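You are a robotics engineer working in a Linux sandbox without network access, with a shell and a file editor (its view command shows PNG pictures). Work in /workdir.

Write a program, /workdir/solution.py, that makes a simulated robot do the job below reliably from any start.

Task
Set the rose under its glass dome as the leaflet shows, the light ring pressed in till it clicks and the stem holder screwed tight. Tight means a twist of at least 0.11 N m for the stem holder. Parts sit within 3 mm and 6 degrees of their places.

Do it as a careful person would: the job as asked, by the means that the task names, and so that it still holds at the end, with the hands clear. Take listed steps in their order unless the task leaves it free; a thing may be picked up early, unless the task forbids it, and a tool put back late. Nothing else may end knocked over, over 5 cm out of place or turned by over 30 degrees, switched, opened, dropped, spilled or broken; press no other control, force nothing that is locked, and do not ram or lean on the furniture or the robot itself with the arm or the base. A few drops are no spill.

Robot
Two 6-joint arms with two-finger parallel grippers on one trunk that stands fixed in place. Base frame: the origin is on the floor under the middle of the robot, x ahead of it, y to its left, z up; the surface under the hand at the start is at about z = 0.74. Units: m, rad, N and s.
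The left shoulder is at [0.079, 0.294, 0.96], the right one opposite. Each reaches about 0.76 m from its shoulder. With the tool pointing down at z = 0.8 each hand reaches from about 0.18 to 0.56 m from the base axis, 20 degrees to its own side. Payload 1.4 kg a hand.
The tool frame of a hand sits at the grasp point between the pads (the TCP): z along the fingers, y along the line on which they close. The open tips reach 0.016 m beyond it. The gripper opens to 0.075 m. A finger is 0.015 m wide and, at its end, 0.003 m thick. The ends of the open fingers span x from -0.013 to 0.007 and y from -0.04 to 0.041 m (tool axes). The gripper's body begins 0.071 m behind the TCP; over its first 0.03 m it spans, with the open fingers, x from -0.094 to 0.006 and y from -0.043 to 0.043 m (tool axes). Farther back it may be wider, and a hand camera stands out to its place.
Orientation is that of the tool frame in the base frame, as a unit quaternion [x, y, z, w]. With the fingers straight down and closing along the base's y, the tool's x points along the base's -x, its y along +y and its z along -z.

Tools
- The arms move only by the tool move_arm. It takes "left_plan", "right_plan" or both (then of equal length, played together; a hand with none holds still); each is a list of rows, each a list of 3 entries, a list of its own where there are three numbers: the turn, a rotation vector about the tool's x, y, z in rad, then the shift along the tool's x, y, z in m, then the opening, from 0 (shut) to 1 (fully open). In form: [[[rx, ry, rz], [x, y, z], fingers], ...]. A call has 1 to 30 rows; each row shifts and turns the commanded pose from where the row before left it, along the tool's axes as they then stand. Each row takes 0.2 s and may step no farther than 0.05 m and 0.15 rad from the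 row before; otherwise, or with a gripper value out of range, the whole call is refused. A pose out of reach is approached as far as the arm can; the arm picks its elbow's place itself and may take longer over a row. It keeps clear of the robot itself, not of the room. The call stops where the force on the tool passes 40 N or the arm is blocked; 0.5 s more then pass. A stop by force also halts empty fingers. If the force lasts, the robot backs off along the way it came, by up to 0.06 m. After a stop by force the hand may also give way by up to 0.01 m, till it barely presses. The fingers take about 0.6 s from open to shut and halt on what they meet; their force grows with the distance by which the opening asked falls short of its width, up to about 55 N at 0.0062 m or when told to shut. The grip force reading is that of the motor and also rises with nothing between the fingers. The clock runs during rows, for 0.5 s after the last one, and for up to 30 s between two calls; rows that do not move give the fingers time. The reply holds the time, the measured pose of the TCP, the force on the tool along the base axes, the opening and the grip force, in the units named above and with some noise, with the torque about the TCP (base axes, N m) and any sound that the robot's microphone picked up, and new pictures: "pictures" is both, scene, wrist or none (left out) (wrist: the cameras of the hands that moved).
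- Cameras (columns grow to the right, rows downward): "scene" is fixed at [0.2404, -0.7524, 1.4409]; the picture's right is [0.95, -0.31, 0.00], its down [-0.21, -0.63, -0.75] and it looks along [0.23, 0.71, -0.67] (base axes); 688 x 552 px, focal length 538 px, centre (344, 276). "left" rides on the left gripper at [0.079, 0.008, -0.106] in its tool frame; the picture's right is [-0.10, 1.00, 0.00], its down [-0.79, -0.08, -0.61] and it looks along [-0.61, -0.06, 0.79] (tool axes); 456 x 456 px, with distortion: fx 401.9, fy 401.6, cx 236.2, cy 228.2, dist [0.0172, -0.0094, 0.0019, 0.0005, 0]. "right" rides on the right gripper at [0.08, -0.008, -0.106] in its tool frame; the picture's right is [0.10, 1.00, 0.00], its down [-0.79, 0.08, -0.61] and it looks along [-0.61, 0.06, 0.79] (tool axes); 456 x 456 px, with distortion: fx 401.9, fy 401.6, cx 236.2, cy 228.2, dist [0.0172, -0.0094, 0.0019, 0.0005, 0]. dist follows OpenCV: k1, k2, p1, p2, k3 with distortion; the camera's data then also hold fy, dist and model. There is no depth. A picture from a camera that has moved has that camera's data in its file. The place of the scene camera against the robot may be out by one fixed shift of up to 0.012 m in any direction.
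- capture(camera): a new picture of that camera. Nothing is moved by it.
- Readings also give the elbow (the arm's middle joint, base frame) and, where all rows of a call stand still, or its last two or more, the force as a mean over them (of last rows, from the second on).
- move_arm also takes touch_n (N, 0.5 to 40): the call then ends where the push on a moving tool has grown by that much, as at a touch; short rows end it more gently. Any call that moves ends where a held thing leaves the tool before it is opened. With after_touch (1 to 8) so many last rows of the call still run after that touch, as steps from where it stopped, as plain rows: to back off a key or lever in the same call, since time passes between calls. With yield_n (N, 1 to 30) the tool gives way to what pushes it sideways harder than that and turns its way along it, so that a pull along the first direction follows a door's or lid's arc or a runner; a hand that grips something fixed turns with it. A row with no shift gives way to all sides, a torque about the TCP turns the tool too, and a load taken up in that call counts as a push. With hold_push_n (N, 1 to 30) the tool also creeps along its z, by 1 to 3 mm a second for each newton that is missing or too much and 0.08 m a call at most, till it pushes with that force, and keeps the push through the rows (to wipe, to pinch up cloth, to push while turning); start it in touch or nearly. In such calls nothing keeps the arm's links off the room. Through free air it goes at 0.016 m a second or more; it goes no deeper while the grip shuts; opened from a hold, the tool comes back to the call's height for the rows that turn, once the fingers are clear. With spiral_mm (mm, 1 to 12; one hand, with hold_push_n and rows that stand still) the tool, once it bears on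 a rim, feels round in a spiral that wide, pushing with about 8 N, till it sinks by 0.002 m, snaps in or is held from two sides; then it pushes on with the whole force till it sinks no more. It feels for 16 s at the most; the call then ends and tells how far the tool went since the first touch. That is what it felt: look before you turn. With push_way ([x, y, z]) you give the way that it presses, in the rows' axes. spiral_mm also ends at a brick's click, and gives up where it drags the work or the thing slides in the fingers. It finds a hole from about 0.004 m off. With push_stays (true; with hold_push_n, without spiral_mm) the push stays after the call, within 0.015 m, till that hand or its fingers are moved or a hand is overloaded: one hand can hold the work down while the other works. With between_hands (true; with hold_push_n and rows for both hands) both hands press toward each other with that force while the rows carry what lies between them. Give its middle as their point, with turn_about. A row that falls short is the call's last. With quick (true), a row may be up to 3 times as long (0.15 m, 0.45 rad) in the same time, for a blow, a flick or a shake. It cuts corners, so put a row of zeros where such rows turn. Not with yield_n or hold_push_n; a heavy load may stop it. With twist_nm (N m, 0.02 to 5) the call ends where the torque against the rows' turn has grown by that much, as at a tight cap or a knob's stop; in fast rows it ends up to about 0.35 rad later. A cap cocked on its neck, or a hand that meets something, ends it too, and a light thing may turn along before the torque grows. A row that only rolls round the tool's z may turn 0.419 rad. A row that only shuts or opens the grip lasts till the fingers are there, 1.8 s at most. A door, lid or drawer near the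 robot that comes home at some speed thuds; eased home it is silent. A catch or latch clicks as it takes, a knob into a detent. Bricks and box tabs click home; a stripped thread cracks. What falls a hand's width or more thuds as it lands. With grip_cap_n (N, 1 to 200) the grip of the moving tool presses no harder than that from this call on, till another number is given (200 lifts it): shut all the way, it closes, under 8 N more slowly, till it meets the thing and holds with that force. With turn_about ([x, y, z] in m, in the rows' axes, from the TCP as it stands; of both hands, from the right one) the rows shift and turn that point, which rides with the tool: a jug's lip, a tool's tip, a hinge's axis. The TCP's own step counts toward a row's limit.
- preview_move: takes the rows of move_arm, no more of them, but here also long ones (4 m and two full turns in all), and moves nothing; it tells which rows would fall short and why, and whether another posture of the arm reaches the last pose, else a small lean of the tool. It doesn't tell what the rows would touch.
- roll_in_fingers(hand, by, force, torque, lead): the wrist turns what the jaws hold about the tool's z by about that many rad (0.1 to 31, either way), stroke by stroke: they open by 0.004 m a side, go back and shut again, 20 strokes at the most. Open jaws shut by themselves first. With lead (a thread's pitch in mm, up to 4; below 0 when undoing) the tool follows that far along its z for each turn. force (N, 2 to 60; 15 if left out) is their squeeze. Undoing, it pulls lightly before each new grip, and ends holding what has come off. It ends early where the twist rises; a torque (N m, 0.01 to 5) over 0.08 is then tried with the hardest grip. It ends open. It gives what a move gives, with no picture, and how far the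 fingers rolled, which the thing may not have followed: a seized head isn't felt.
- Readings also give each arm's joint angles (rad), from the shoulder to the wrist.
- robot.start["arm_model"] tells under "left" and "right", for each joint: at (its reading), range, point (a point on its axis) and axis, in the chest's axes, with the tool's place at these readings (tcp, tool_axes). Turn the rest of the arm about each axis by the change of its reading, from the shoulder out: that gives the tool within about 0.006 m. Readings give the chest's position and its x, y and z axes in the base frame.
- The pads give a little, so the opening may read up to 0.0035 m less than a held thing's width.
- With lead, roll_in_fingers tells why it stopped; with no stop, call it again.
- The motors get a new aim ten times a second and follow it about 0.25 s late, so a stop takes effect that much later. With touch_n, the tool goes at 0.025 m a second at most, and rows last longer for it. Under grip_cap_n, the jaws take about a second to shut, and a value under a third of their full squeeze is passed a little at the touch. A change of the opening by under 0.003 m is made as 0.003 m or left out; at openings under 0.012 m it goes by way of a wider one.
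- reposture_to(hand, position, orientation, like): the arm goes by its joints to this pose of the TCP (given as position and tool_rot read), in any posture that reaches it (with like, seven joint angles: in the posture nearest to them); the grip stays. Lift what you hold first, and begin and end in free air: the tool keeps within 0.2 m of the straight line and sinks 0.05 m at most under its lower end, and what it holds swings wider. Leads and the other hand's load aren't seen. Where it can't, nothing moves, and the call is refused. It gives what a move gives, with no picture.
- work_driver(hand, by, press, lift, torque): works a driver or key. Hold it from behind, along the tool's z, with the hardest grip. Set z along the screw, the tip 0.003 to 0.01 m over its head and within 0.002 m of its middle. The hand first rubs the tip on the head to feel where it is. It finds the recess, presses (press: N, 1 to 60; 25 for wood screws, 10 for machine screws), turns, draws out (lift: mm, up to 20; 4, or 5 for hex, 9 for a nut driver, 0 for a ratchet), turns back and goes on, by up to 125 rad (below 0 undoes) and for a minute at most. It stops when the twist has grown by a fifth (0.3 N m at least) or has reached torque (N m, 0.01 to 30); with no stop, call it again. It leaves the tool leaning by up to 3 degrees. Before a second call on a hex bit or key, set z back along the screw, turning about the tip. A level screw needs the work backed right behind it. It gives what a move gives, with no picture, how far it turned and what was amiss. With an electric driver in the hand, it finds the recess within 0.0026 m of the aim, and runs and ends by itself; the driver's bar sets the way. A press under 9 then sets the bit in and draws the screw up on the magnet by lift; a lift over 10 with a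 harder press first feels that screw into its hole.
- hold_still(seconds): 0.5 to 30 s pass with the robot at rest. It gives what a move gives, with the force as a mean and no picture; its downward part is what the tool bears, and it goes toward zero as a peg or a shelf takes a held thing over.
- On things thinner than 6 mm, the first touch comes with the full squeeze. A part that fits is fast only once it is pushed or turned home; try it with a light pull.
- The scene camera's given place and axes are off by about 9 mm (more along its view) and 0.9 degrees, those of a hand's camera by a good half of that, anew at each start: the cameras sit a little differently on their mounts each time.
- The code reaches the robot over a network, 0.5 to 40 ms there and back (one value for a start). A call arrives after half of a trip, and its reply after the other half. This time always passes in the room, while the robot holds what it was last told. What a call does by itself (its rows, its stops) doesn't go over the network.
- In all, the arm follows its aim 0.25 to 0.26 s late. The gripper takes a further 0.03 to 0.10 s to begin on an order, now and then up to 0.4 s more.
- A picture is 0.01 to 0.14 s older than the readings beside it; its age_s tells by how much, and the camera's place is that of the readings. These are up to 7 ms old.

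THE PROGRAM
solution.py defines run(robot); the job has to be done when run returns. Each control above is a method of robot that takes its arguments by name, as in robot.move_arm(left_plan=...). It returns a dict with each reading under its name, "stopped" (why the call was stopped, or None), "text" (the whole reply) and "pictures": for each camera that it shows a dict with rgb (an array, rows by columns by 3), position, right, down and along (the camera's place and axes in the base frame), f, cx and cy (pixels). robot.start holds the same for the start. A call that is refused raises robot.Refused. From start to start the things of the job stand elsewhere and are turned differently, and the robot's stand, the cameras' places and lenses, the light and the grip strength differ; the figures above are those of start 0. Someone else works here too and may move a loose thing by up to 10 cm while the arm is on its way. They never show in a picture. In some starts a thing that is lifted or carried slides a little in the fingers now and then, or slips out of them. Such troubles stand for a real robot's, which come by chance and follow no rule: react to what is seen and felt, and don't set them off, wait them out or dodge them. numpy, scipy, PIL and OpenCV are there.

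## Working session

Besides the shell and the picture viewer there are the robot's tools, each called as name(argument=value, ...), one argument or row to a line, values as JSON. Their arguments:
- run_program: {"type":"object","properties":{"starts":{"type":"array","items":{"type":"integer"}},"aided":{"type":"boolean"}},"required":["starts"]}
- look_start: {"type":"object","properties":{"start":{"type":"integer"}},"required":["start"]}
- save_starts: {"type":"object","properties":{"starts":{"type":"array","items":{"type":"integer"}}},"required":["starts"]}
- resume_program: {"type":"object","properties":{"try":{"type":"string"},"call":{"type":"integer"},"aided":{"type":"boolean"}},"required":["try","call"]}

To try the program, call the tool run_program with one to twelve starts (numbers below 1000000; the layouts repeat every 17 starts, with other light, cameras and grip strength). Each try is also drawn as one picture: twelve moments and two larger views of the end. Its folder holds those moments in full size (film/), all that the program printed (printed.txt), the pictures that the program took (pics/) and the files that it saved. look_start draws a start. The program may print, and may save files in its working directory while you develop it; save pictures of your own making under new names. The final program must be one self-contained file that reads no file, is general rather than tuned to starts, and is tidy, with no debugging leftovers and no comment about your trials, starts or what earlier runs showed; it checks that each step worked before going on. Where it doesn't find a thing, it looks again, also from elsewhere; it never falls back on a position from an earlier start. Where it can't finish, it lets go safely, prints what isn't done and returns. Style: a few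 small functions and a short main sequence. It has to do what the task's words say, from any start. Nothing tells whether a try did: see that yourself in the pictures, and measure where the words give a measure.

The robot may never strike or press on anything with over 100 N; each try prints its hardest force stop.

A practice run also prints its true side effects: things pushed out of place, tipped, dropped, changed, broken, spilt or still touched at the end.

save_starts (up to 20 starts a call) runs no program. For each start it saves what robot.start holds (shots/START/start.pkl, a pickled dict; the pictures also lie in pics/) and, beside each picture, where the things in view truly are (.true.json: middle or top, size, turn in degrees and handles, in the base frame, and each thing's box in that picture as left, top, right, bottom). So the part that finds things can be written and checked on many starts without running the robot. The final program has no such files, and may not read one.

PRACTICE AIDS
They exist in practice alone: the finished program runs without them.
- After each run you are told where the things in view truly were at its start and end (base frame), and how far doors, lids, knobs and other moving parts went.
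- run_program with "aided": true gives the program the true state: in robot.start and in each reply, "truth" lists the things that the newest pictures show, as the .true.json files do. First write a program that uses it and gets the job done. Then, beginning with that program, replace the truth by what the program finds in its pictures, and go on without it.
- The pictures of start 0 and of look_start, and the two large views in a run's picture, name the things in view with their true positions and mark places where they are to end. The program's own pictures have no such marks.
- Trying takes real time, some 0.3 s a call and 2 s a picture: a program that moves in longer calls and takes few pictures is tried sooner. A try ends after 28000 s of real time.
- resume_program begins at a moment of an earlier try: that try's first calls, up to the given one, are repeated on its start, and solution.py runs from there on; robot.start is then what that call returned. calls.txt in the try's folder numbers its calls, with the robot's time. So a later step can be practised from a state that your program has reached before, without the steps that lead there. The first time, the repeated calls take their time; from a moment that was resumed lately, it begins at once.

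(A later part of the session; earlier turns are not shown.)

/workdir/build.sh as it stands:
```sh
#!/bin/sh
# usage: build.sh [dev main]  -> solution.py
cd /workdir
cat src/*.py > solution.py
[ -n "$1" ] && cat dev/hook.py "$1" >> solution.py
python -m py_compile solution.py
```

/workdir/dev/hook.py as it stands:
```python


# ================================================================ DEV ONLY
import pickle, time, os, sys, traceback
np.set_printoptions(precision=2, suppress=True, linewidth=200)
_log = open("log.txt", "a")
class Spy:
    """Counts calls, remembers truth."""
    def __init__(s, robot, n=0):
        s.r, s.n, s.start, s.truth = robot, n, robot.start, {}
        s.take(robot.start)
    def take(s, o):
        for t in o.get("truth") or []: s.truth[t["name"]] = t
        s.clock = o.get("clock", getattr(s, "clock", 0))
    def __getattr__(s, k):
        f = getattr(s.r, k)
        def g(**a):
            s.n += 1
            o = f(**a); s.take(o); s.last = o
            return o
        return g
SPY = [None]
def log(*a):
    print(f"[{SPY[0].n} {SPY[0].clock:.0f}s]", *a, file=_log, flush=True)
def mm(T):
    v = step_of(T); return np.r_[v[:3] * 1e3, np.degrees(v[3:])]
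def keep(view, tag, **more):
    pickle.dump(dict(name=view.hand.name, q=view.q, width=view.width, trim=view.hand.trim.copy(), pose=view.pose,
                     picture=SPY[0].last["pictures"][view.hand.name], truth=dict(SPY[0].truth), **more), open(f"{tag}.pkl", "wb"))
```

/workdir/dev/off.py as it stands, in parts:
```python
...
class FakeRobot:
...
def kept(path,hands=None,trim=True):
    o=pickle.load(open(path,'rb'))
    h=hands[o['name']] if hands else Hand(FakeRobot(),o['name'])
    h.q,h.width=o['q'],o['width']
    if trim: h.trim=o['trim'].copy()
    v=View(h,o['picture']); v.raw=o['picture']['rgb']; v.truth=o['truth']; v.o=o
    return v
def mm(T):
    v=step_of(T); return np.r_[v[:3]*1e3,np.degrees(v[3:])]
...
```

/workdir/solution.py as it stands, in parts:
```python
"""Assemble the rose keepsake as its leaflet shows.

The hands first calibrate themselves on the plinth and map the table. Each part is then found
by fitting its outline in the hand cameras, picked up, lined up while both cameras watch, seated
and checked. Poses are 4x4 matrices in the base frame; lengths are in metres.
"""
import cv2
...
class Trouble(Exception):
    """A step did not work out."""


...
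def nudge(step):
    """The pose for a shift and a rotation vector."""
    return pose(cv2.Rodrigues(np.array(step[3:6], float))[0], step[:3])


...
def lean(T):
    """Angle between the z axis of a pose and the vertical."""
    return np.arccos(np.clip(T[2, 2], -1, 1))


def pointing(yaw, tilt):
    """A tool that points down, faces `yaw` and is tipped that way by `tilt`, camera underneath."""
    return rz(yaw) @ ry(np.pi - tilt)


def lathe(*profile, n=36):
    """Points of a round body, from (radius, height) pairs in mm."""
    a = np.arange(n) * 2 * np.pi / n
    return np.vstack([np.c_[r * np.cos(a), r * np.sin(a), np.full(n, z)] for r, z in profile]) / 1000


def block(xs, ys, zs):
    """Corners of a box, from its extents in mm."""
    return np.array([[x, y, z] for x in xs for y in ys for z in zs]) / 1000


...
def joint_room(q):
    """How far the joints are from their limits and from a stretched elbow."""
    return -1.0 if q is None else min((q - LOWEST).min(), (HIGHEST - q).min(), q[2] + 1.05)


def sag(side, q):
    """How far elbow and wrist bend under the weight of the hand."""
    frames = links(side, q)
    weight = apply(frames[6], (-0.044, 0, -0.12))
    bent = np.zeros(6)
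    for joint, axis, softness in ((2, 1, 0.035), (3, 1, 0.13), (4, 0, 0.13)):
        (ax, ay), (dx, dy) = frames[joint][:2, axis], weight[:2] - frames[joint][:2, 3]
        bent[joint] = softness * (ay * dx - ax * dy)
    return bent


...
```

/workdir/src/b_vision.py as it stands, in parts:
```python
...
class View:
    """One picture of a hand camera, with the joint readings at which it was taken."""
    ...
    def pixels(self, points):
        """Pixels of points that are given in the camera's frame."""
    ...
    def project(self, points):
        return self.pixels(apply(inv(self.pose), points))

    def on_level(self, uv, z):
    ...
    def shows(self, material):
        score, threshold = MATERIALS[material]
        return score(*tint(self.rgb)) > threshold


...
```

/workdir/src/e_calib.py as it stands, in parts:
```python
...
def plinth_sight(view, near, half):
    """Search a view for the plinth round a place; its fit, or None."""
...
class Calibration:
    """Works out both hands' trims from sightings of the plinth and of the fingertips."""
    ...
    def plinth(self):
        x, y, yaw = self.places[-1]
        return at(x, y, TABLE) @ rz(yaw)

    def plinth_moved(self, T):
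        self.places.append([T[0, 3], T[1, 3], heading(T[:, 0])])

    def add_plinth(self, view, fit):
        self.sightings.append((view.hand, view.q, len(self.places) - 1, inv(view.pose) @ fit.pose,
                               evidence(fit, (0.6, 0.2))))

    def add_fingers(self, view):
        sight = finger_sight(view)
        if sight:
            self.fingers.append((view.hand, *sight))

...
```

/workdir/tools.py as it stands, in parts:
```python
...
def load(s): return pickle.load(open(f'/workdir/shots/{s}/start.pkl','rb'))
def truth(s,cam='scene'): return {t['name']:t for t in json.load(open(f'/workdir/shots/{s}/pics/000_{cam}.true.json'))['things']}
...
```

View /workdir/tmp/a.png

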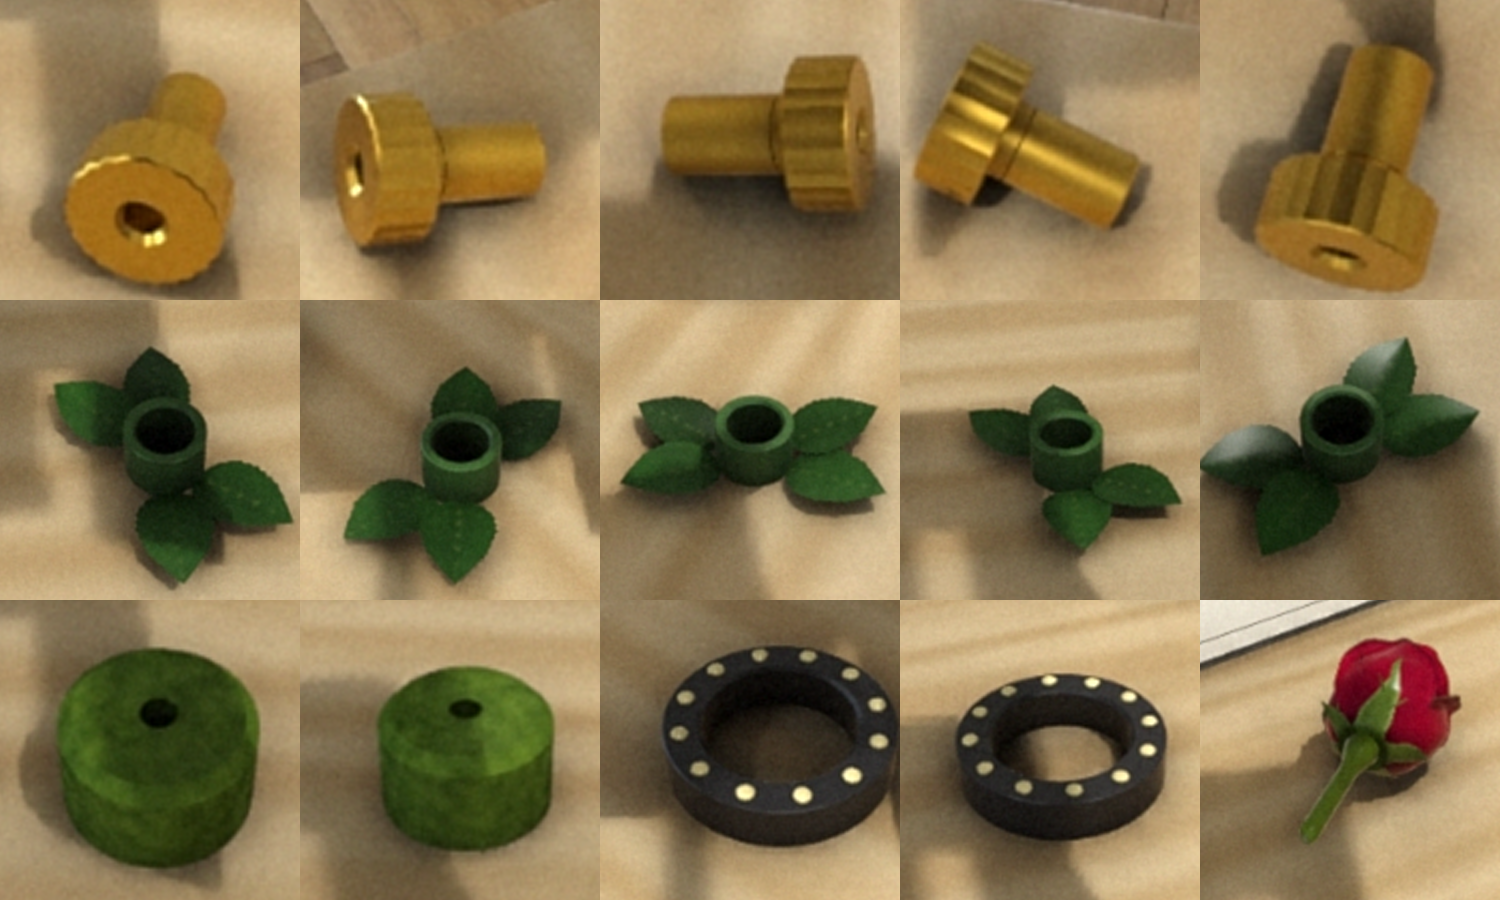

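```bash
cd /workdir && cat > src/a_geom.py <<'E'
"""Assemble the rose keepsake as its leaflet shows.

The hands first map the table and calibrate themselves on the plinth. Each part is then found
by fitting its outline in the hand cameras, picked up, lined up while both cameras watch, seated
and checked. Poses are 4x4 matrices in the base frame, often stacked; lengths are in metres.
"""
import cv2
import numpy as np
from numpy import radians
from numpy.linalg import inv, norm
from scipy.spatial.distance import cdist
from scipy.spatial.transform import Rotation

TABLE = 0.74


class Trouble(Exception):
    """A step did not work out."""


# ---------------------------------------------------------------- geometry

def turn(i, j, angle):
    T = np.zeros(np.shape(angle) + (4, 4)) + np.eye(4)
    T[..., i, i] = T[..., j, j] = np.cos(angle)
    T[..., j, i], T[..., i, j] = np.sin(angle), -np.sin(angle)
    return T


def rx(angle):
    return turn(1, 2, angle)


def ry(angle):
    return turn(2, 0, angle)


def rz(angle):
    return turn(0, 1, angle)


def at(x=0.0, y=0.0, z=0.0):
    T = np.zeros(np.broadcast(x, y, z).shape + (4, 4)) + np.eye(4)
    T[..., 0, 3], T[..., 1, 3], T[..., 2, 3] = x, y, z
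    return T


def pose(rotation, position):
    T = at(*position)
    T[:3, :3] = rotation
    return T


def nudge(step):
    """The pose for a shift and a rotation vector."""
    return pose(cv2.Rodrigues(np.array(step[3:6], float))[0], step[:3])


def step_of(T):
    return np.r_[T[:3, 3], Rotation.from_matrix(T[:3, :3]).as_rotvec()]


def apply(T, points):
    moved = np.atleast_2d(points) @ T[..., :3, :3].swapaxes(-1, -2) + T[..., None, :3, 3]
    return moved[..., 0, :] if np.ndim(points) == 1 else moved


def heading(vector):
    return np.arctan2(vector[..., 1], vector[..., 0])


def lean(T):
    """Angle between the z axis of a pose and the vertical."""
    return np.arccos(np.clip(T[..., 2, 2], -1, 1))


def pointing(yaw, tilt):
    """A tool that points down, faces `yaw` and is tipped that way by `tilt`, camera underneath."""
    return rz(yaw) @ ry(np.pi - tilt)


def combinations(*axes):
    return [a.ravel() for a in np.meshgrid(*axes, indexing="ij")]


def around(step):
    """Angles all round, so many degrees apart."""
    return radians(np.arange(0, 360, step))


def lathe(*profile, n=36):
    """Points of a round body, from (radius, height) pairs in mm."""
    a = np.arange(n) * 2 * np.pi / n
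    return np.vstack([np.c_[r * np.cos(a), r * np.sin(a), np.full(n, z)] for r, z in profile]) / 1000


def block(xs, ys, zs):
    """Corners of a box, from its extents in mm."""
    return np.transpose(combinations(xs, ys, zs)) / 1000


# ---------------------------------------------------------------- arm kinematics

LOWEST = np.array([-2.5, -1.536, -1.05, -3.1, -1.536, -2.059])
HIGHEST = np.array([2.5, 2.059, 1.483, -0.035, 1.536, 2.059])
UPPER_ARM, FOREARM, WRIST = 0.264, (0.245, 0, 0.06), 0.074
FLANGE = at(-0.044, 0, -0.1663) @ ry(np.pi)


def shoulder(side):
    """Where an arm stands; side is 1 for the left arm, -1 for the right."""
    return np.array([0.06, 0.3 * side, 0.96])


def links(side, q):
    """Frames of the six joints and of the tool."""
    q = np.moveaxis(q, -1, 0)
    frames = [at(*shoulder(side)) @ rz(q[0])]
    for link in (at(0.02) @ ry(q[1]), at(z=UPPER_ARM) @ ry(q[2]), at(*FOREARM) @ ry(q[3]),
                 at(z=-WRIST) @ rx(q[4]), rz(q[5]), FLANGE):
        frames.append(frames[-1] @ link)
    return np.array(frames)


def joints_for(side, T):
    """Joint angles that put the tool at T; with a stretched elbow where the arm is too short."""
    flange = T @ inv(FLANGE)
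    centre = flange[..., :3, 3] - shoulder(side)
    R = rz(-heading(centre)) @ flange
    pitch = np.arctan2(R[..., 0, 2], R[..., 2, 2])
    out = norm(centre[..., :2], axis=-1) - 0.02 + WRIST * np.sin(pitch)
    up = centre[..., 2] + WRIST * np.cos(pitch)
    forearm = norm(FOREARM)
    bend = np.arccos(np.clip((out ** 2 + up ** 2 - UPPER_ARM ** 2 - forearm ** 2) / (2 * UPPER_ARM * forearm), -1, 1))
    upper = np.arctan2(out, up) - np.arctan2(forearm * np.sin(bend), UPPER_ARM + forearm * np.cos(bend))
    elbow = bend - np.arctan2(FOREARM[0], FOREARM[2])
    return np.stack([heading(centre), upper, elbow, pitch - upper - elbow,
                     -np.arcsin(np.clip(R[..., 1, 2], -1, 1)), np.arctan2(R[..., 1, 0], R[..., 1, 1])], -1)


def joint_room(q):
    """How far the joints are from their limits and from a stretched elbow."""
    return np.minimum(q - LOWEST, HIGHEST - q).min(-1)


def sag(side, q):
    """How far elbow and wrist bend under the weight of the hand."""
    frames = links(side, q)
    weight = apply(frames[6], (-0.044, 0, -0.12))
    bent = np.zeros(np.shape(q))
    for joint, axis, softness in ((2, 1, 0.035), (3, 1, 0.13), (4, 0, 0.13)):
        way, lever = frames[joint][..., :2, axis], weight[..., :2] - frames[joint][..., :2, 3]
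        bent[..., joint] = softness * (way[..., 1] * lever[..., 0] - way[..., 0] * lever[..., 1])
    return bent


E
cat > src/c_hand.py <<'E'
# ---------------------------------------------------------------- hands

STROKE = 0.075
CAMERA = {"left": nudge([0.0794, 0.0078, -0.1071, -0.4968, -0.5476, 1.6017]),
          "right": nudge([0.0798, -0.0078, -0.1061, -0.5338, -0.4839, 1.4167])}
FINGERTIP = np.array([[7, 0, 16], [7, 2.7, 16], [-3.9, 0, 16], [-16.4, 0, 2.1], [-30.3, 0, -19.3],
                      [7, 7.4, -10.1], [7, 0, -30]]) / 1000

# Balls (x, y, z, radius) that cover a finger, the rest of the hand and the forearm.
FINGER_BALLS = np.array([[4, 1.5, 13, 3], [-2, 1.5, 12, 3], [3, 3, 0, 4], [-13, 3, 0, 4], [2, 4, -15, 5],
                         [-26, 4, -18, 5], [0, 6, -35, 7], [-44, 6, -37, 7], [-2, 8, -55, 9],
                         [-65, 8, -52, 9]]) / 1000
HAND_BALLS = np.array([[x, y, -82, 18] for x in (-80, -44, -8) for y in (-29, 0, 29)]
                      + [[-44, 0, z, 33] for z in (-115, -150, -180)]
                      + [[20, 0, -120, 10], [50, 0, -120, 10], [87, -6, -116, 19], [87, 6, -116, 19]]) / 1000
FOREARM_BALLS = np.array([[x, 0, 60 * min(1, x / 80), 40] for x in (0, 60, 120, 180, 245)]) / 1000


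class Hand:
    """One arm. `trim` holds its joint offsets, the shift of its base and that of its camera."""

    def __init__(self, robot, name):
        self.robot, self.name, self.side = robot, name, 1 if name == "left" else -1
        self.trim, self.opening, self.part, self.hold = np.zeros(15), 1.0, None, None
        self.note(robot.start)
        self.aim = self.q.copy()

    def note(self, reply):
        self.reply = reply
        rotation = Rotation.from_quat(reply[self.name + "_tool_rot"]).as_matrix()
        self.q = joints_for(self.side, pose(rotation, reply[self.name + "_position"]))
        self.width = reply[self.name + "_gripper_width"]
        self.force = np.array(reply[self.name + "_contact_force"])

    def frames(self, q, trim=None):
        """Where the joints and the tool truly are at the readings q."""
        trim = self.trim if trim is None else trim
        return at(*trim[6:9]) @ links(self.side, q + trim[:6] + sag(self.side, q))

    def camera(self, q, trim=None):
        trim = self.trim if trim is None else trim
        return self.frames(q, trim)[6] @ CAMERA[self.name] @ nudge(trim[9:])

    @property
    def tool(self):
        return self.frames(self.q)[6]

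    def solve(self, T):
        """The readings at which the tool truly is at T, and how much room the joints then have."""
        true = joints_for(self.side, at(*-self.trim[6:9]) @ T)
        q = true - self.trim[:6]
        q = q - sag(self.side, q)
        return q, np.minimum(joint_room(true), joint_room(q))

    def balls(self, q, width):
        """Centres and radii of balls that cover the arm; the four at the fingertips come first."""
        finger = FINGER_BALLS + (0, width / 2, 0, 0)
        hand = np.vstack([np.stack([finger, finger * (1, -1, 1, 1)], 1).reshape(-1, 4), HAND_BALLS])
        frames = self.frames(q)
        centres = np.concatenate([apply(frames[6], hand[:, :3]), apply(frames[2], FOREARM_BALLS[:, :3])], -2)
        return centres, np.r_[hand[:, 3], FOREARM_BALLS[:, 3]]

    def rows_to(self, q, pace):
        """Rows that take the aim straight through joint space to q."""
        count = int(np.ceil(max(np.abs(q - self.aim).sum() / 0.14, 1)))
        while True:
            poses = links(self.side, np.linspace(self.aim, q, count + 1))[6]
            steps = inv(poses[:-1]) @ poses[1:]
            if norm(steps[:, :3, 3], axis=1).max() <= pace:
                self.aim = q
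                return [[step[3:].tolist(), step[:3].tolist(), self.opening] for step in map(step_of, steps)]
            count += 1

    def play(self, rows, rest=2, **options):
        rows = rows + [[[0, 0, 0], [0, 0, 0], self.opening]] * rest
        for first in range(0, len(rows), 30):
            self.note(self.robot.move_arm(**{self.name + "_plan": rows[first:first + 30]}, **options))
            if self.reply["stopped"]:
                self.aim = self.q.copy()
                raise Trouble(f"the {self.name} arm was {self.reply['stopped']}")

    def follow(self, path, pace=0.035, rest=2):
        """Run through a list of joint readings."""
        self.play([row for q in path for row in self.rows_to(q, pace)], rest)

    def line(self, start, end):
        """Joint readings along the straight way between two poses."""
        step = step_of(inv(start) @ end)
        count = int(max(norm(step[:3]) / 0.015, norm(step[3:]) / 0.1)) + 1
        path, room = self.solve(np.array([start @ nudge(step * (k + 1) / count) for k in range(count)]))
        if room.min() < 0:
            raise Trouble(f"out of the {self.name} arm's reach")
        return path

    def settle(self, T, within=0.0005, tries=5):
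        """Work off what friction in the joints leaves of the way to T."""
        goal = self.line(T, T)[0]
        for _ in range(tries):
            miss = step_of(inv(self.tool) @ T)
            if norm(miss[:3]) < within and norm(miss[3:]) < 0.012:
                return
            self.follow([self.aim + 0.8 * (goal - self.q)], rest=1)

    def slide(self, T, pace=0.02, within=0.001):
        """Go straight to T."""
        self.follow(self.line(self.tool, T), pace)
        self.settle(T, within)

    def open(self, width):
        self.opening = float(np.clip(width / STROKE, 0, 1))
        self.play([], 4)

    def shut(self, force):
        self.opening = 0.0
        self.play([], 8, grip_cap_n=force)

    def look(self):
        return View(self, self.robot.capture(camera=self.name)["pictures"][self.name])


E
python - <<'E'
s=open('/workdir/src/b_vision.py').read()
s=s.replace('''        return self.pixels(apply(inv(self.pose), points))
''','''        return self.pixels((points - self.pose[:3, 3]) @ self.pose[:3, :3])
''')
open('/workdir/src/b_vision.py','w').write(s)
E
cat > dev/exp3.py <<'E'
def station(h, turn, r, z, tilt, roll=0):
    return at(.06, .3 * h.side, z) @ rz(radians(turn) * h.side) @ at(r) @ pointing(radians(roll) * h.side, radians(tilt))
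SURVEY = [(22, .33, .95, -5, 0), (-8, .30, .95, -5, 0), (-35, .33, .95, -5, 0), (-55, .38, .95, -5, 0), (-50, .42, .94, 0, 80),
          (-45, .44, .98, 15, 0), (-22, .44, .98, 15, 0), (0, .44, .98, 15, 0), (22, .44, .98, 15, 0), (5, .44, .94, 0, -70)]
def high_views(hand, target):
    yaw, tilt, side, d = combinations(around(20), radians(np.arange(-20, 41, 10)), radians([-20, 0, 20]), np.arange(.24, .5, .03))
    R = pointing(yaw, tilt) @ rx(side) @ CAMERA[hand.name]; R[:, :3, 3] = 0
    T = at(*target) @ R @ at(0, .15 * d, -d) @ inv(CAMERA[hand.name])
    q, room = hand.solve(T); q, d = q[room > .1], d[room > .1]
    c, r = hand.balls(q, .075)
    ok = ((c[..., 2] - r).min(1) > .925) & (norm(c[..., :2], axis=-1).max(1) < .66) & (c[:, :36, 0].min(1) > .17)
    q, d = q[ok], d[ok]; chosen = [d.argmin()]
    for _ in range(5):
        chosen.append((cdist(q * [2, 1, 1, 1.5, 1.5, 1], q[chosen] * [2, 1, 1, 1.5, 1.5, 1]).min(1) - 6 * d).argmax())
    return q[chosen][q[chosen, 5].argsort()]
def run(robot):
    robot = SPY[0] = Spy(robot); T = robot.truth
    L, R = Hand(robot, "left"), Hand(robot, "right"); cal = Calibration([L, R])
    park = lambda h: h.follow([np.array([.6 * h.side, -.3, .4, -.1, 0, 0])])
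    park(R)
    for h in (L, R):
        for k, s in enumerate(SURVEY):
            q, room = h.solve(station(h, *s))
            if room < 0: log("no", s); continue
            h.follow([q]); keep(h.look(), f"s{h.name[0]}{k}")
        for k, q in enumerate(high_views(h, np.array(T["marble plinth"]["centre"]))):
            h.follow([q]); keep(h.look(), f"c{h.name[0]}{k}")
        park(h)
    pickle.dump((T, robot.start), open("truth.pkl", "wb"))
E
./build.sh dev/exp3.py && cd tmp && python - <<'E'
exec(open('/workdir/dev/off.py').read())
exec(open('/workdir/dev/exp3.py').read())
for s in (0,1,10,16):
  r=FakeRobot(s)
  for n in ('left','right'):
    h=Hand(r,n); t=time.time(); q=high_views(h,np.array(truth(s)['marble plinth']['centre'])); print(s,n,round(time.time()-t,2),h.frames(q)[6][:,:3,3].round(2).tolist())
print(np.array([h.solve(station(h,*s))[1] for s in SURVEY]))
E
```

```text
0 left 0.02 [[0.51, 0.22, 0.96], [0.43, 0.41, 0.95], [0.48, 0.19, 0.95], [0.3, 0.28, 0.95], [0.48, 0.19, 0.96], [0.33, 0.01, 0.95]]
0 right 0.01 [[0.3, 0.14, 0.97], [0.4, 0.08, 0.96], [0.35, -0.01, 0.95], [0.38, 0.03, 0.96], [0.43, 0.0, 1.02], [0.51, -0.04, 0.96]]
1 left 0.01 [[0.37, -0.06, 0.96], [0.43, 0.14, 0.95], [0.32, -0.06, 0.95], [0.25, 0.12, 0.95], [0.27, -0.02, 0.96], [0.33, -0.06, 0.96]]
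1 right 0.01 [[0.3, -0.11, 0.96], [0.29, -0.13, 0.95], [0.31, -0.12, 0.96], [0.25, -0.36, 0.95], [0.35, -0.17, 0.96], [0.44, -0.23, 0.96]]
10 left 0.01 [[0.48, 0.27, 0.95], [0.54, 0.22, 0.95], [0.47, 0.16, 0.96], [0.49, 0.1, 0.95], [0.44, 0.03, 0.97], [0.53, 0.01, 0.96]]
10 right 0.01 [[0.43, 0.06, 0.97], [0.43, -0.01, 0.95], [0.48, -0.09, 0.95], [0.51, -0.05, 0.96], [0.56, -0.15, 0.95], [0.57, -0.1, 0.96]]
16 left 0.01 [[0.51, 0.02, 0.97], [0.43, 0.1, 0.95], [0.38, -0.0, 0.96], [0.34, -0.07, 0.96], [0.4, -0.05, 0.96], [0.3, -0.11, 0.97]]
16 right 0.01 [[0.48, -0.14, 0.96], [0.4, -0.03, 0.95], [0.45, -0.22, 0.96], [0.35, -0.32, 0.95], [0.49, -0.15, 0.96], [0.53, -0.21, 0.96]]
[0.15 0.2  0.15 0.01 0.17 0.27 0.27 0.27 0.27 0.07]
```

```bash
cd /workdir && sed -i 's/(-55, .38, .95, -5, 0)/(-55, .38, .95, 0, 0)/' dev/exp3.py && ./build.sh dev/exp3.py
```

```text
(no output)
```

run_program(
  starts=[0,1,2,3,4,5,7,8,10],
  aided=true,
)

```text
start 0: the program ran to its end; ended at 142 s after 72 calls; force stops 0; side effects: none; picture: runs/007_start0/film.png
truly, at the start (base frame, m): marble plinth middle [0.549, 0.172, 0.767], turned -1.0 degrees; moss cushion middle [0.33, 0.075, 0.752], turned -122.0 degrees; leaf sprig middle [0.703, 0.024, 0.747], turned 29.0 degrees; rose head middle [0.373, -0.41, 0.761], turned 39.0 degrees; glass dome middle [0.55, -0.227, 0.822], turned -82.0 degrees; name plate middle [0.489, -0.361, 0.765], turned -55.0 degrees; light ring middle [0.354, -0.076, 0.746], turned 141.0 degrees; stem holder middle [0.429, 0.016, 0.751], turned 149.0 degrees; rose block middle [0.4, -0.195, 0.755], turned -90.0 degrees; plate block middle [0.489, -0.361, 0.75], turned -55.0 degrees
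truly, at the end (base frame, m): marble plinth middle [0.549, 0.172, 0.767], turned -1.0 degrees; leaf sprig middle [0.703, 0.024, 0.747], turned 29.0 degrees; rose head middle [0.373, -0.41, 0.761], turned 39.0 degrees; glass dome middle [0.55, -0.227, 0.822], turned -82.0 degrees; name plate middle [0.489, -0.361, 0.765], turned -55.0 degrees; light ring middle [0.354, -0.076, 0.746], turned 141.0 degrees; stem holder middle [0.429, 0.016, 0.751], turned 149.0 degrees; copper boiler middle [0.39, -0.545, 0.786], turned -90.0 degrees; rose block middle [0.4, -0.195, 0.755], turned -90.0 degrees; plate block middle [0.489, -0.361, 0.75], turned -55.0 degrees; onion head middle [0.505, -0.5, 0.77], turned -90.0 degrees

start 1: the program ran to its end; ended at 154 s after 73 calls; force stops 0; side effects: none; picture: runs/007_start1/film.png
truly, at the start (base frame, m): marble plinth middle [0.369, -0.117, 0.767], turned 165.0 degrees; moss cushion middle [0.549, -0.124, 0.752], turned -170.0 degrees; leaf sprig middle [0.574, -0.048, 0.747], turned -25.0 degrees; rose head middle [0.622, -0.276, 0.761], turned 80.0 degrees; glass dome middle [0.509, -0.284, 0.822], turned -85.0 degrees; name plate middle [0.514, -0.418, 0.765], turned -91.0 degrees; light ring middle [0.351, 0.072, 0.746], turned 137.0 degrees; stem holder middle [0.447, 0.038, 0.751], turned -113.0 degrees; rose block middle [0.4, -0.245, 0.755], turned -90.0 degrees; plate block middle [0.514, -0.418, 0.75], turned -91.0 degrees; onion head middle [0.505, -0.55, 0.77], turned -90.0 degrees; copper boiler middle [0.39, -0.595, 0.786], turned -90.0 degrees
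truly, at the end (base frame, m): marble plinth middle [0.369, -0.117, 0.767], turned 165.0 degrees; moss cushion middle [0.549, -0.124, 0.752], turned -170.0 degrees; leaf sprig middle [0.574, -0.048, 0.747], turned -25.0 degrees; rose head middle [0.622, -0.276, 0.761], turned 80.0 degrees; glass dome middle [0.509, -0.284, 0.822], turned -85.0 degrees; name plate middle [0.514, -0.418, 0.765], turned -91.0 degrees; light ring middle [0.351, 0.072, 0.746], turned 137.0 degrees; stem holder middle [0.447, 0.038, 0.751], turned -113.0 degrees; rose block middle [0.4, -0.245, 0.755], turned -90.0 degrees; copper boiler middle [0.39, -0.595, 0.786], turned -90.0 degrees; plate block middle [0.514, -0.418, 0.75], turned -91.0 degrees; onion head middle [0.505, -0.55, 0.77], turned -90.0 degrees

start 2: the program ran to its end; ended at 148 s after 72 calls; force stops 0; side effects: none; picture: runs/007_start2/film.png
truly, at the start (base frame, m): marble plinth middle [0.475, -0.01, 0.767], turned -169.0 degrees; moss cushion middle [0.576, 0.12, 0.752], turned 46.0 degrees; leaf sprig middle [0.321, -0.043, 0.747], turned 179.0 degrees; rose head middle [0.257, -0.131, 0.761], turned -137.0 degrees; glass dome middle [0.493, -0.265, 0.822], turned -68.0 degrees; name plate middle [0.282, -0.292, 0.765], turned -80.0 degrees; light ring middle [0.348, 0.132, 0.746], turned 41.0 degrees; stem holder middle [0.588, 0.192, 0.751], turned -32.0 degrees; rose block middle [0.35, -0.195, 0.755], turned -90.0 degrees; plate block middle [0.282, -0.292, 0.75], turned -80.0 degrees; onion head middle [0.455, -0.5, 0.77], turned -90.0 degrees; leaflet middle [0.678, -0.19, 0.873], turned -93.0 degrees; copper boiler middle [0.34, -0.545, 0.786], turned -90.0 degrees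; petal column middle [0.45, -0.6, 0.768], turned -90.0 degrees
truly, at the end (base frame, m): marble plinth middle [0.475, -0.01, 0.767], turned -169.0 degrees; moss cushion middle [0.576, 0.12, 0.752], turned 46.0 degrees; leaf sprig middle [0.321, -0.043, 0.747], turned 179.0 degrees; rose head middle [0.257, -0.131, 0.761], turned -137.0 degrees; glass dome middle [0.493, -0.265, 0.822], turned -68.0 degrees; name plate middle [0.282, -0.292, 0.765], turned -80.0 degrees; light ring middle [0.348, 0.132, 0.746], turned 41.0 degrees; stem holder middle [0.588, 0.192, 0.751], turned -32.0 degrees; plate block middle [0.282, -0.292, 0.75], turned -80.0 degrees; copper boiler middle [0.34, -0.545, 0.786], turned -90.0 degrees; rose block middle [0.35, -0.195, 0.755], turned -90.0 degrees; onion head middle [0.455, -0.5, 0.77], turned -90.0 degrees; petal column middle [0.45, -0.6, 0.768], turned -90.0 degrees

start 3: the program ran to its end; ended at 146 s after 72 calls; force stops 0; side effects: none; picture: runs/007_start3/film.png
truly, at the start (base frame, m): marble plinth middle [0.495, 0.104, 0.767], turned 143.0 degrees; moss cushion middle [0.638, 0.248, 0.752], turned -58.0 degrees; leaf sprig middle [0.503, 0.287, 0.747], turned -142.0 degrees; rose head middle [0.304, -0.126, 0.761], turned 91.0 degrees; glass dome middle [0.52, -0.247, 0.822], turned 80.0 degrees; name plate middle [0.524, -0.123, 0.765], turned -67.0 degrees; light ring middle [0.387, 0.262, 0.746], turned 91.0 degrees; stem holder middle [0.713, 0.231, 0.751], turned -67.0 degrees; rose block middle [0.4, -0.045, 0.755], turned -90.0 degrees; plate block middle [0.524, -0.123, 0.75], turned -67.0 degrees
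truly, at the end (base frame, m): marble plinth middle [0.495, 0.104, 0.767], turned 143.0 degrees; moss cushion middle [0.638, 0.248, 0.752], turned -58.0 degrees; leaf sprig middle [0.503, 0.287, 0.747], turned -142.0 degrees; rose head middle [0.304, -0.126, 0.761], turned 91.0 degrees; glass dome middle [0.52, -0.247, 0.822], turned 80.0 degrees; name plate middle [0.524, -0.123, 0.765], turned -67.0 degrees; light ring middle [0.387, 0.262, 0.746], turned 91.0 degrees; stem holder middle [0.713, 0.231, 0.751], turned -67.0 degrees; copper boiler middle [0.39, -0.395, 0.786], turned -90.0 degrees; stove sleeve middle [0.37, -0.515, 0.762], turned -90.0 degrees; petal column middle [0.5, -0.45, 0.768], turned -90.0 degrees

start 4: the program ran to its end; ended at 150 s after 72 calls; force stops 0; side effects: none; picture: runs/007_start4/film.png
truly, at the start (base frame, m): marble plinth middle [0.497, 0.023, 0.767], turned -89.0 degrees; moss cushion middle [0.267, 0.04, 0.752], turned -88.0 degrees; leaf sprig middle [0.369, 0.083, 0.747], turned -55.0 degrees; rose head middle [0.341, 0.198, 0.761], turned 80.0 degrees; glass dome middle [0.53, -0.14, 0.822], turned 85.0 degrees; name plate middle [0.351, -0.202, 0.765], turned -67.0 degrees; light ring middle [0.635, 0.196, 0.746], turned -49.0 degrees; stem holder middle [0.456, 0.182, 0.751], turned -148.0 degrees; rose block middle [0.35, -0.095, 0.755], turned -90.0 degrees; plate block middle [0.351, -0.202, 0.75], turned -67.0 degrees; onion head middle [0.455, -0.4, 0.77], turned -90.0 degrees; copper boiler middle [0.34, -0.445, 0.786], turned -90.0 degrees; leaflet middle [0.733, -0.117, 0.873], turned -89.0 degrees
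truly, at the end (base frame, m): marble plinth middle [0.497, 0.023, 0.767], turned -89.0 degrees; moss cushion middle [0.267, 0.04, 0.752], turned -88.0 degrees; leaf sprig middle [0.369, 0.083, 0.747], turned -55.0 degrees; rose head middle [0.341, 0.198, 0.761], turned 80.0 degrees; glass dome middle [0.53, -0.14, 0.822], turned 85.0 degrees; name plate middle [0.351, -0.202, 0.765], turned -67.0 degrees; light ring middle [0.635, 0.196, 0.746], turned -49.0 degrees; stem holder middle [0.456, 0.182, 0.751], turned -148.0 degrees; copper boiler middle [0.34, -0.445, 0.786], turned -90.0 degrees; stove sleeve middle [0.32, -0.565, 0.762], turned -90.0 degrees; plate block middle [0.351, -0.202, 0.75], turned -67.0 degrees; onion head middle [0.455, -0.4, 0.77], turned -90.0 degrees; petal column middle [0.45, -0.5, 0.768], turned -90.0 degrees; rose block middle [0.35, -0.095, 0.755], turned -90.0 degrees

start 5: the program ran to its end; ended at 141 s after 70 calls; force stops 0; side effects: none; picture: runs/007_start5/film.png
truly, at the start (base frame, m): marble plinth middle [0.471, -0.032, 0.767], turned -175.0 degrees; moss cushion middle [0.499, 0.167, 0.752], turned 12.0 degrees; leaf sprig middle [0.362, 0.098, 0.747], turned -111.0 degrees; rose head middle [0.258, -0.305, 0.761], turned 22.0 degrees; glass dome middle [0.475, -0.189, 0.822], turned -128.0 degrees; name plate middle [0.407, -0.352, 0.765], turned -79.0 degrees; light ring middle [0.607, 0.144, 0.746], turned -107.0 degrees; stem holder middle [0.356, -0.067, 0.751], turned 20.0 degrees; rose block middle [0.3, -0.195, 0.755], turned -90.0 degrees; plate block middle [0.407, -0.352, 0.75], turned -79.0 degrees; leaflet middle [0.692, -0.135, 0.873], turned -94.0 degrees
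truly, at the end (base frame, m): marble plinth middle [0.471, -0.032, 0.767], turned -175.0 degrees; moss cushion middle [0.499, 0.167, 0.752], turned 12.0 degrees; leaf sprig middle [0.362, 0.098, 0.747], turned -111.0 degrees; rose head middle [0.258, -0.305, 0.761], turned 22.0 degrees; glass dome middle [0.475, -0.189, 0.822], turned -128.0 degrees; name plate middle [0.407, -0.352, 0.765], turned -79.0 degrees; light ring middle [0.607, 0.144, 0.746], turned -107.0 degrees; stem holder middle [0.356, -0.067, 0.751], turned 20.0 degrees; copper boiler middle [0.29, -0.545, 0.786], turned -90.0 degrees; rose block middle [0.3, -0.195, 0.755], turned -90.0 degrees; plate block middle [0.407, -0.352, 0.75], turned -79.0 degrees; onion head middle [0.405, -0.5, 0.77], turned -90.0 degrees; stove sleeve middle [0.27, -0.665, 0.762], turned -90.0 degrees; petal column middle [0.4, -0.6, 0.768], turned -90.0 degrees

start 7: the program ran to its end; ended at 138 s after 70 calls; force stops 0; side effects: none; picture: runs/007_start7/film.png
truly, at the start (base frame, m): marble plinth middle [0.573, -0.128, 0.767], turned 43.0 degrees; moss cushion middle [0.416, -0.051, 0.752], turned 149.0 degrees; leaf sprig middle [0.439, 0.132, 0.747], turned 131.0 degrees; rose head middle [0.318, -0.107, 0.761], turned 28.0 degrees; glass dome middle [0.58, -0.307, 0.822], turned -129.0 degrees; name plate middle [0.388, -0.363, 0.765], turned -123.0 degrees; light ring middle [0.531, 0.037, 0.746], turned 63.0 degrees; stem holder middle [0.404, -0.142, 0.751], turned 24.0 degrees; rose block middle [0.4, -0.245, 0.755], turned -90.0 degrees; plate block middle [0.388, -0.363, 0.75], turned -123.0 degrees; copper boiler middle [0.39, -0.595, 0.786], turned -90.0 degrees
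truly, at the end (base frame, m): marble plinth middle [0.573, -0.128, 0.767], turned 43.0 degrees; moss cushion middle [0.416, -0.051, 0.752], turned 149.0 degrees; leaf sprig middle [0.439, 0.132, 0.747], turned 131.0 degrees; rose head middle [0.318, -0.107, 0.761], turned 28.0 degrees; glass dome middle [0.518, -0.271, 0.822], turned -129.0 degrees; name plate middle [0.388, -0.363, 0.765], turned -123.0 degrees; light ring middle [0.531, 0.037, 0.746], turned 63.0 degrees; stem holder middle [0.404, -0.142, 0.751], turned 24.0 degrees; plate block middle [0.388, -0.363, 0.75], turned -123.0 degrees; rose block middle [0.4, -0.245, 0.755], turned -90.0 degrees; copper boiler middle [0.39, -0.595, 0.786], turned -90.0 degrees; onion head middle [0.505, -0.55, 0.77], turned -90.0 degrees

start 8: the program ran to its end; ended at 133 s after 70 calls; force stops 0; side effects: none; picture: runs/007_start8/film.png
truly, at the start (base frame, m): marble plinth middle [0.52, 0.233, 0.767], turned 121.0 degrees; moss cushion middle [0.468, 0.358, 0.752], turned 93.0 degrees; leaf sprig middle [0.305, 0.234, 0.747], turned 69.0 degrees; rose head middle [0.328, 0.092, 0.761], turned 58.0 degrees; glass dome middle [0.673, 0.091, 0.822], turned -150.0 degrees; name plate middle [0.579, 0.009, 0.765], turned -48.0 degrees; light ring middle [0.378, 0.165, 0.746], turned -95.0 degrees; stem holder middle [0.404, 0.443, 0.751], turned -88.0 degrees; rose block middle [0.456, 0.039, 0.755], turned -45.0 degrees; plate block middle [0.579, 0.009, 0.75], turned -48.0 degrees
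truly, at the end (base frame, m): marble plinth middle [0.52, 0.233, 0.767], turned 121.0 degrees; moss cushion middle [0.468, 0.358, 0.752], turned 93.0 degrees; leaf sprig middle [0.305, 0.234, 0.747], turned 69.0 degrees; rose head middle [0.328, 0.092, 0.761], turned 58.0 degrees; glass dome middle [0.673, 0.091, 0.822], turned -150.0 degrees; name plate middle [0.579, 0.009, 0.765], turned -48.0 degrees; light ring middle [0.378, 0.165, 0.746], turned -95.0 degrees; stem holder middle [0.404, 0.443, 0.751], turned -88.0 degrees

start 10: the program ran to its end; ended at 122 s after 69 calls; force stops 0; side effects: none; picture: runs/007_start10/film.png
truly, at the start (base frame, m): marble plinth middle [0.68, 0.09, 0.767], turned 91.0 degrees; moss cushion middle [0.56, 0.171, 0.752], turned 116.0 degrees; leaf sprig middle [0.455, 0.224, 0.747], turned 136.0 degrees; rose head middle [0.458, -0.023, 0.761], turned -17.0 degrees; glass dome middle [0.402, 0.112, 0.822], turned -43.0 degrees; name plate middle [0.582, -0.04, 0.765], turned -62.0 degrees; light ring middle [0.353, 0.209, 0.746], turned 153.0 degrees; stem holder middle [0.39, 0.424, 0.751], turned -72.0 degrees; rose block middle [0.527, 0.039, 0.755], turned -45.0 degrees; plate block middle [0.582, -0.04, 0.75], turned -62.0 degrees
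truly, at the end (base frame, m): marble plinth middle [0.68, 0.09, 0.767], turned 91.0 degrees; moss cushion middle [0.56, 0.171, 0.752], turned 116.0 degrees; leaf sprig middle [0.455, 0.224, 0.747], turned 136.0 degrees; rose head middle [0.458, -0.023, 0.761], turned -17.0 degrees; glass dome middle [0.402, 0.112, 0.822], turned -43.0 degrees; name plate middle [0.582, -0.04, 0.765], turned -62.0 degrees; light ring middle [0.353, 0.209, 0.746], turned 153.0 degrees; stem holder middle [0.39, 0.424, 0.751], turned -72.0 degrees
```

```bash
cd /workdir
cat > tmp/t2.py <<'E'
exec(open('/workdir/dev/off.py').read())
for s in (0,1,2,3,4,5,7,8,10):
    d=f'/workdir/runs/007_start{s}'; T,start=pickle.load(open(d+'/truth.pkl','rb'))
    r=FakeRobot(); r.start=start; hands={n:Hand(r,n) for n in('left','right')}; cal=Calibration(list(hands.values())); t0=time.time(); n={}
    views=[]
    for f in sorted(glob.glob(d+'/[sc][lr][0-9].pkl')):
        v=kept(f,hands,False); views.append(v); tag=f[-7:-5]
        if f[-7:-4] in('sl1','sl6','sr1','sr6','cl2','cr2'): cal.add_fingers(v)
        fit=plinth_sight(v,(.5,0),.4)
        if fit:
            if not cal.places: cal.plinth_moved(fit.pose)
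            cal.add_plinth(v,fit); n[tag]=n.get(tag,0)+1
    t1=time.time(); cal.solve()
    e=np.array([mm(inv(cal.plinth)@h.camera(q)@C) for h,q,k,C,w in cal.sightings])
    p=T['marble plinth']
    print(s,n,len(cal.fingers),'%.1f %.1f'%(t1-t0,time.time()-t1),'rms',np.sqrt((e**2).mean(0)).round(1),'err',(np.array(cal.places[0][:2])-p['centre'][:2])*1e3,round((np.degrees(cal.places[0][2])-p['yaw']+180)%360-180,1))
    for h in hands.values(): print('     ',np.degrees(h.trim[:6]).round(1),(h.trim[6:12]*1e3).round(1),np.degrees(h.trim[12:]).round(1))
    pickle.dump(({n:h.trim for n,h in hands.items()},cal.places[0]),open(d+'/trim.pkl','wb'))
E
python tmp/t2.py
```

```text
0 {'cl': 4, 'cr': 5, 'sl': 4, 'sr': 2} 6 1.2 0.4 rms [1.5 1.  1.4 0.4 0.4 1.9] err [-2.46 -0.76] 1.4
      [ 0.3 -0.3  0.1  3.9  0.2 -0.8] [ 17.1  -5.4 -10.    7.2   4.4   1.8] [-0.1  0.6 -0. ]
      [-0.2  0.1 -0.4 -0.6  2.   0. ] [-0.7 -7.2  0.2 -1.1 -2.3 -3.3] [ 0.3 -0.4  0.1]
1 {'cl': 6, 'cr': 6, 'sl': 2, 'sr': 2} 6 1.1 0.4 rms [1.1 0.5 0.5 0.4 0.6 0.7] err [-2.57 -4.5 ] 0.4
      [0.7 1.1 0.6 1.8 1.3 3.4] [ 3.3 -4.8 10.5  0.5 -4.6  4.1] [0.8 0.1 0.2]
      [-0.4  0.9 -0.7 -0.5  2.2  0.1] [-3.5 -9.4  6.1 -2.3  1.7  6.4] [-0.3 -0.1 -0. ]
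2 {'cl': 6, 'cr': 6, 'sl': 3, 'sr': 3} 6 1.3 0.5 rms [0.8 1.1 1.1 0.5 0.3 0.4] err [-0.87 -0.57] -0.8
      [ 0.1  0.6 -0.1 -0.4 -0.9 -5.8] [1.5 0.9 7.  6.8 0.8 2.9] [-0.5  0.2  0.4]
      [ 0.3  0.1 -1.7  3.2 -3.9  2.9] [ 4.   9.8 -3.2  1.8  1.9  2.1] [-0.2 -0.2  0.2]
3 {'cl': 5, 'cr': 6, 'sl': 2, 'sr': 1} 6 1.2 0.4 rms [1.  0.7 0.8 0.3 0.4 0.3] err [-2.22  2.56] -0.6
      [ 0.2  0.8 -0.5  1.1 -1.8 -1.3] [ 4.2  7.   4.9 -4.1 -1.   2.7] [-0.4  0.1 -0.3]
      [-0.3  0.9 -1.1  3.  -0.9  0.8] [ 3.9  4.5  3.5  3.4  2.8 -4.9] [-0.2 -0.4 -0.5]
4 {'cl': 5, 'cr': 5, 'sl': 3, 'sr': 3} 6 1.2 0.5 rms [1.  0.6 0.7 0.4 0.4 0.3] err [-0.68  0.58] -0.5
      [ 1.   0.7 -0.3 -1.9 -5.4 -2.7] [-3.8 12.3  6.7 -0.4 -3.4 -5.8] [-0.4 -0.1  0.1]
      [-1.2  0.6 -1.6  4.  -1.9 -3.9] [ 5.1  9.7 -2.   1.3 -4.  10.2] [-0.7 -0.2 -0.3]
5 {'cl': 6, 'cr': 6, 'sl': 3, 'sr': 2} 6 1.2 0.5 rms [0.7 0.8 0.8 0.6 0.5 0.3] err [ 1.18 -2.58] -0.4
      [ 0.5  0.6 -1.3  0.8  0.1  1.7] [ 0.4 -2.5  1.7  1.2 -3.  -1. ] [-0.3  0.2  0.5]
      [-0.2  0.1 -1.4 -2.9  0.1  1.1] [-14.7  -4.1  -0.4   1.5   4.3  -1.2] [-0.2 -0.1  0.2]
7 {'cl': 6, 'cr': 5, 'sl': 3, 'sr': 3} 6 1.1 0.5 rms [ 0.8  1.2  1.2  0.4  0.4 13.8] err [-0.3   1.73] 0.4
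      [ 0.   0.9 -0.1 -1.8 -0.3  1.3] [-5.3  6.8 11.2 -1.4 -1.3 -9. ] [-0.1  0.1  0.2]
      [-0.2  0.6 -0.2  0.7  1.2 -4.1] [ 5.  -4.9  5.2  5.7  4.3  3.1] [-0.5 -0.6 -0.1]
8 {'cl': 6, 'cr': 6, 'sl': 2, 'sr': 1} 6 1.2 0.4 rms [1.2 1.1 0.7 0.4 0.3 0.3] err [ 1.19 -1.56] -0.1
      [ 0.1 -0.2  0.4  0.4 -1.2  0.6] [ 6.9  2.   4.8  0.1 -4.2  3.4] [-0.2  0.3 -0.2]
      [ 0.2  0.2  0.3 -2.8  1.2  1.4] [-3.9 -6.7  9.   3.5  1.7  5.5] [ 0.4 -0.1 -0.5]
10 {'cl': 6, 'cr': 6, 'sl': 1, 'sr': 1} 6 1.0 0.4 rms [0.9 1.4 0.7 0.2 0.2 0.2] err [ 2.24 -3.15] 0.5
      [ 0.1  0.2  0.2  3.  -0.2 -1.3] [16.8 -2.4  5.  -1.1 -4.  -4. ] [-0.   0.6  0.2]
      [ 0.3  0.8 -1.1 -3.1  1.4 -2.2] [ -8.9 -15.6   8.9  -2.1   5.5  -3.5] [-0.3  0.1  0. ]
```

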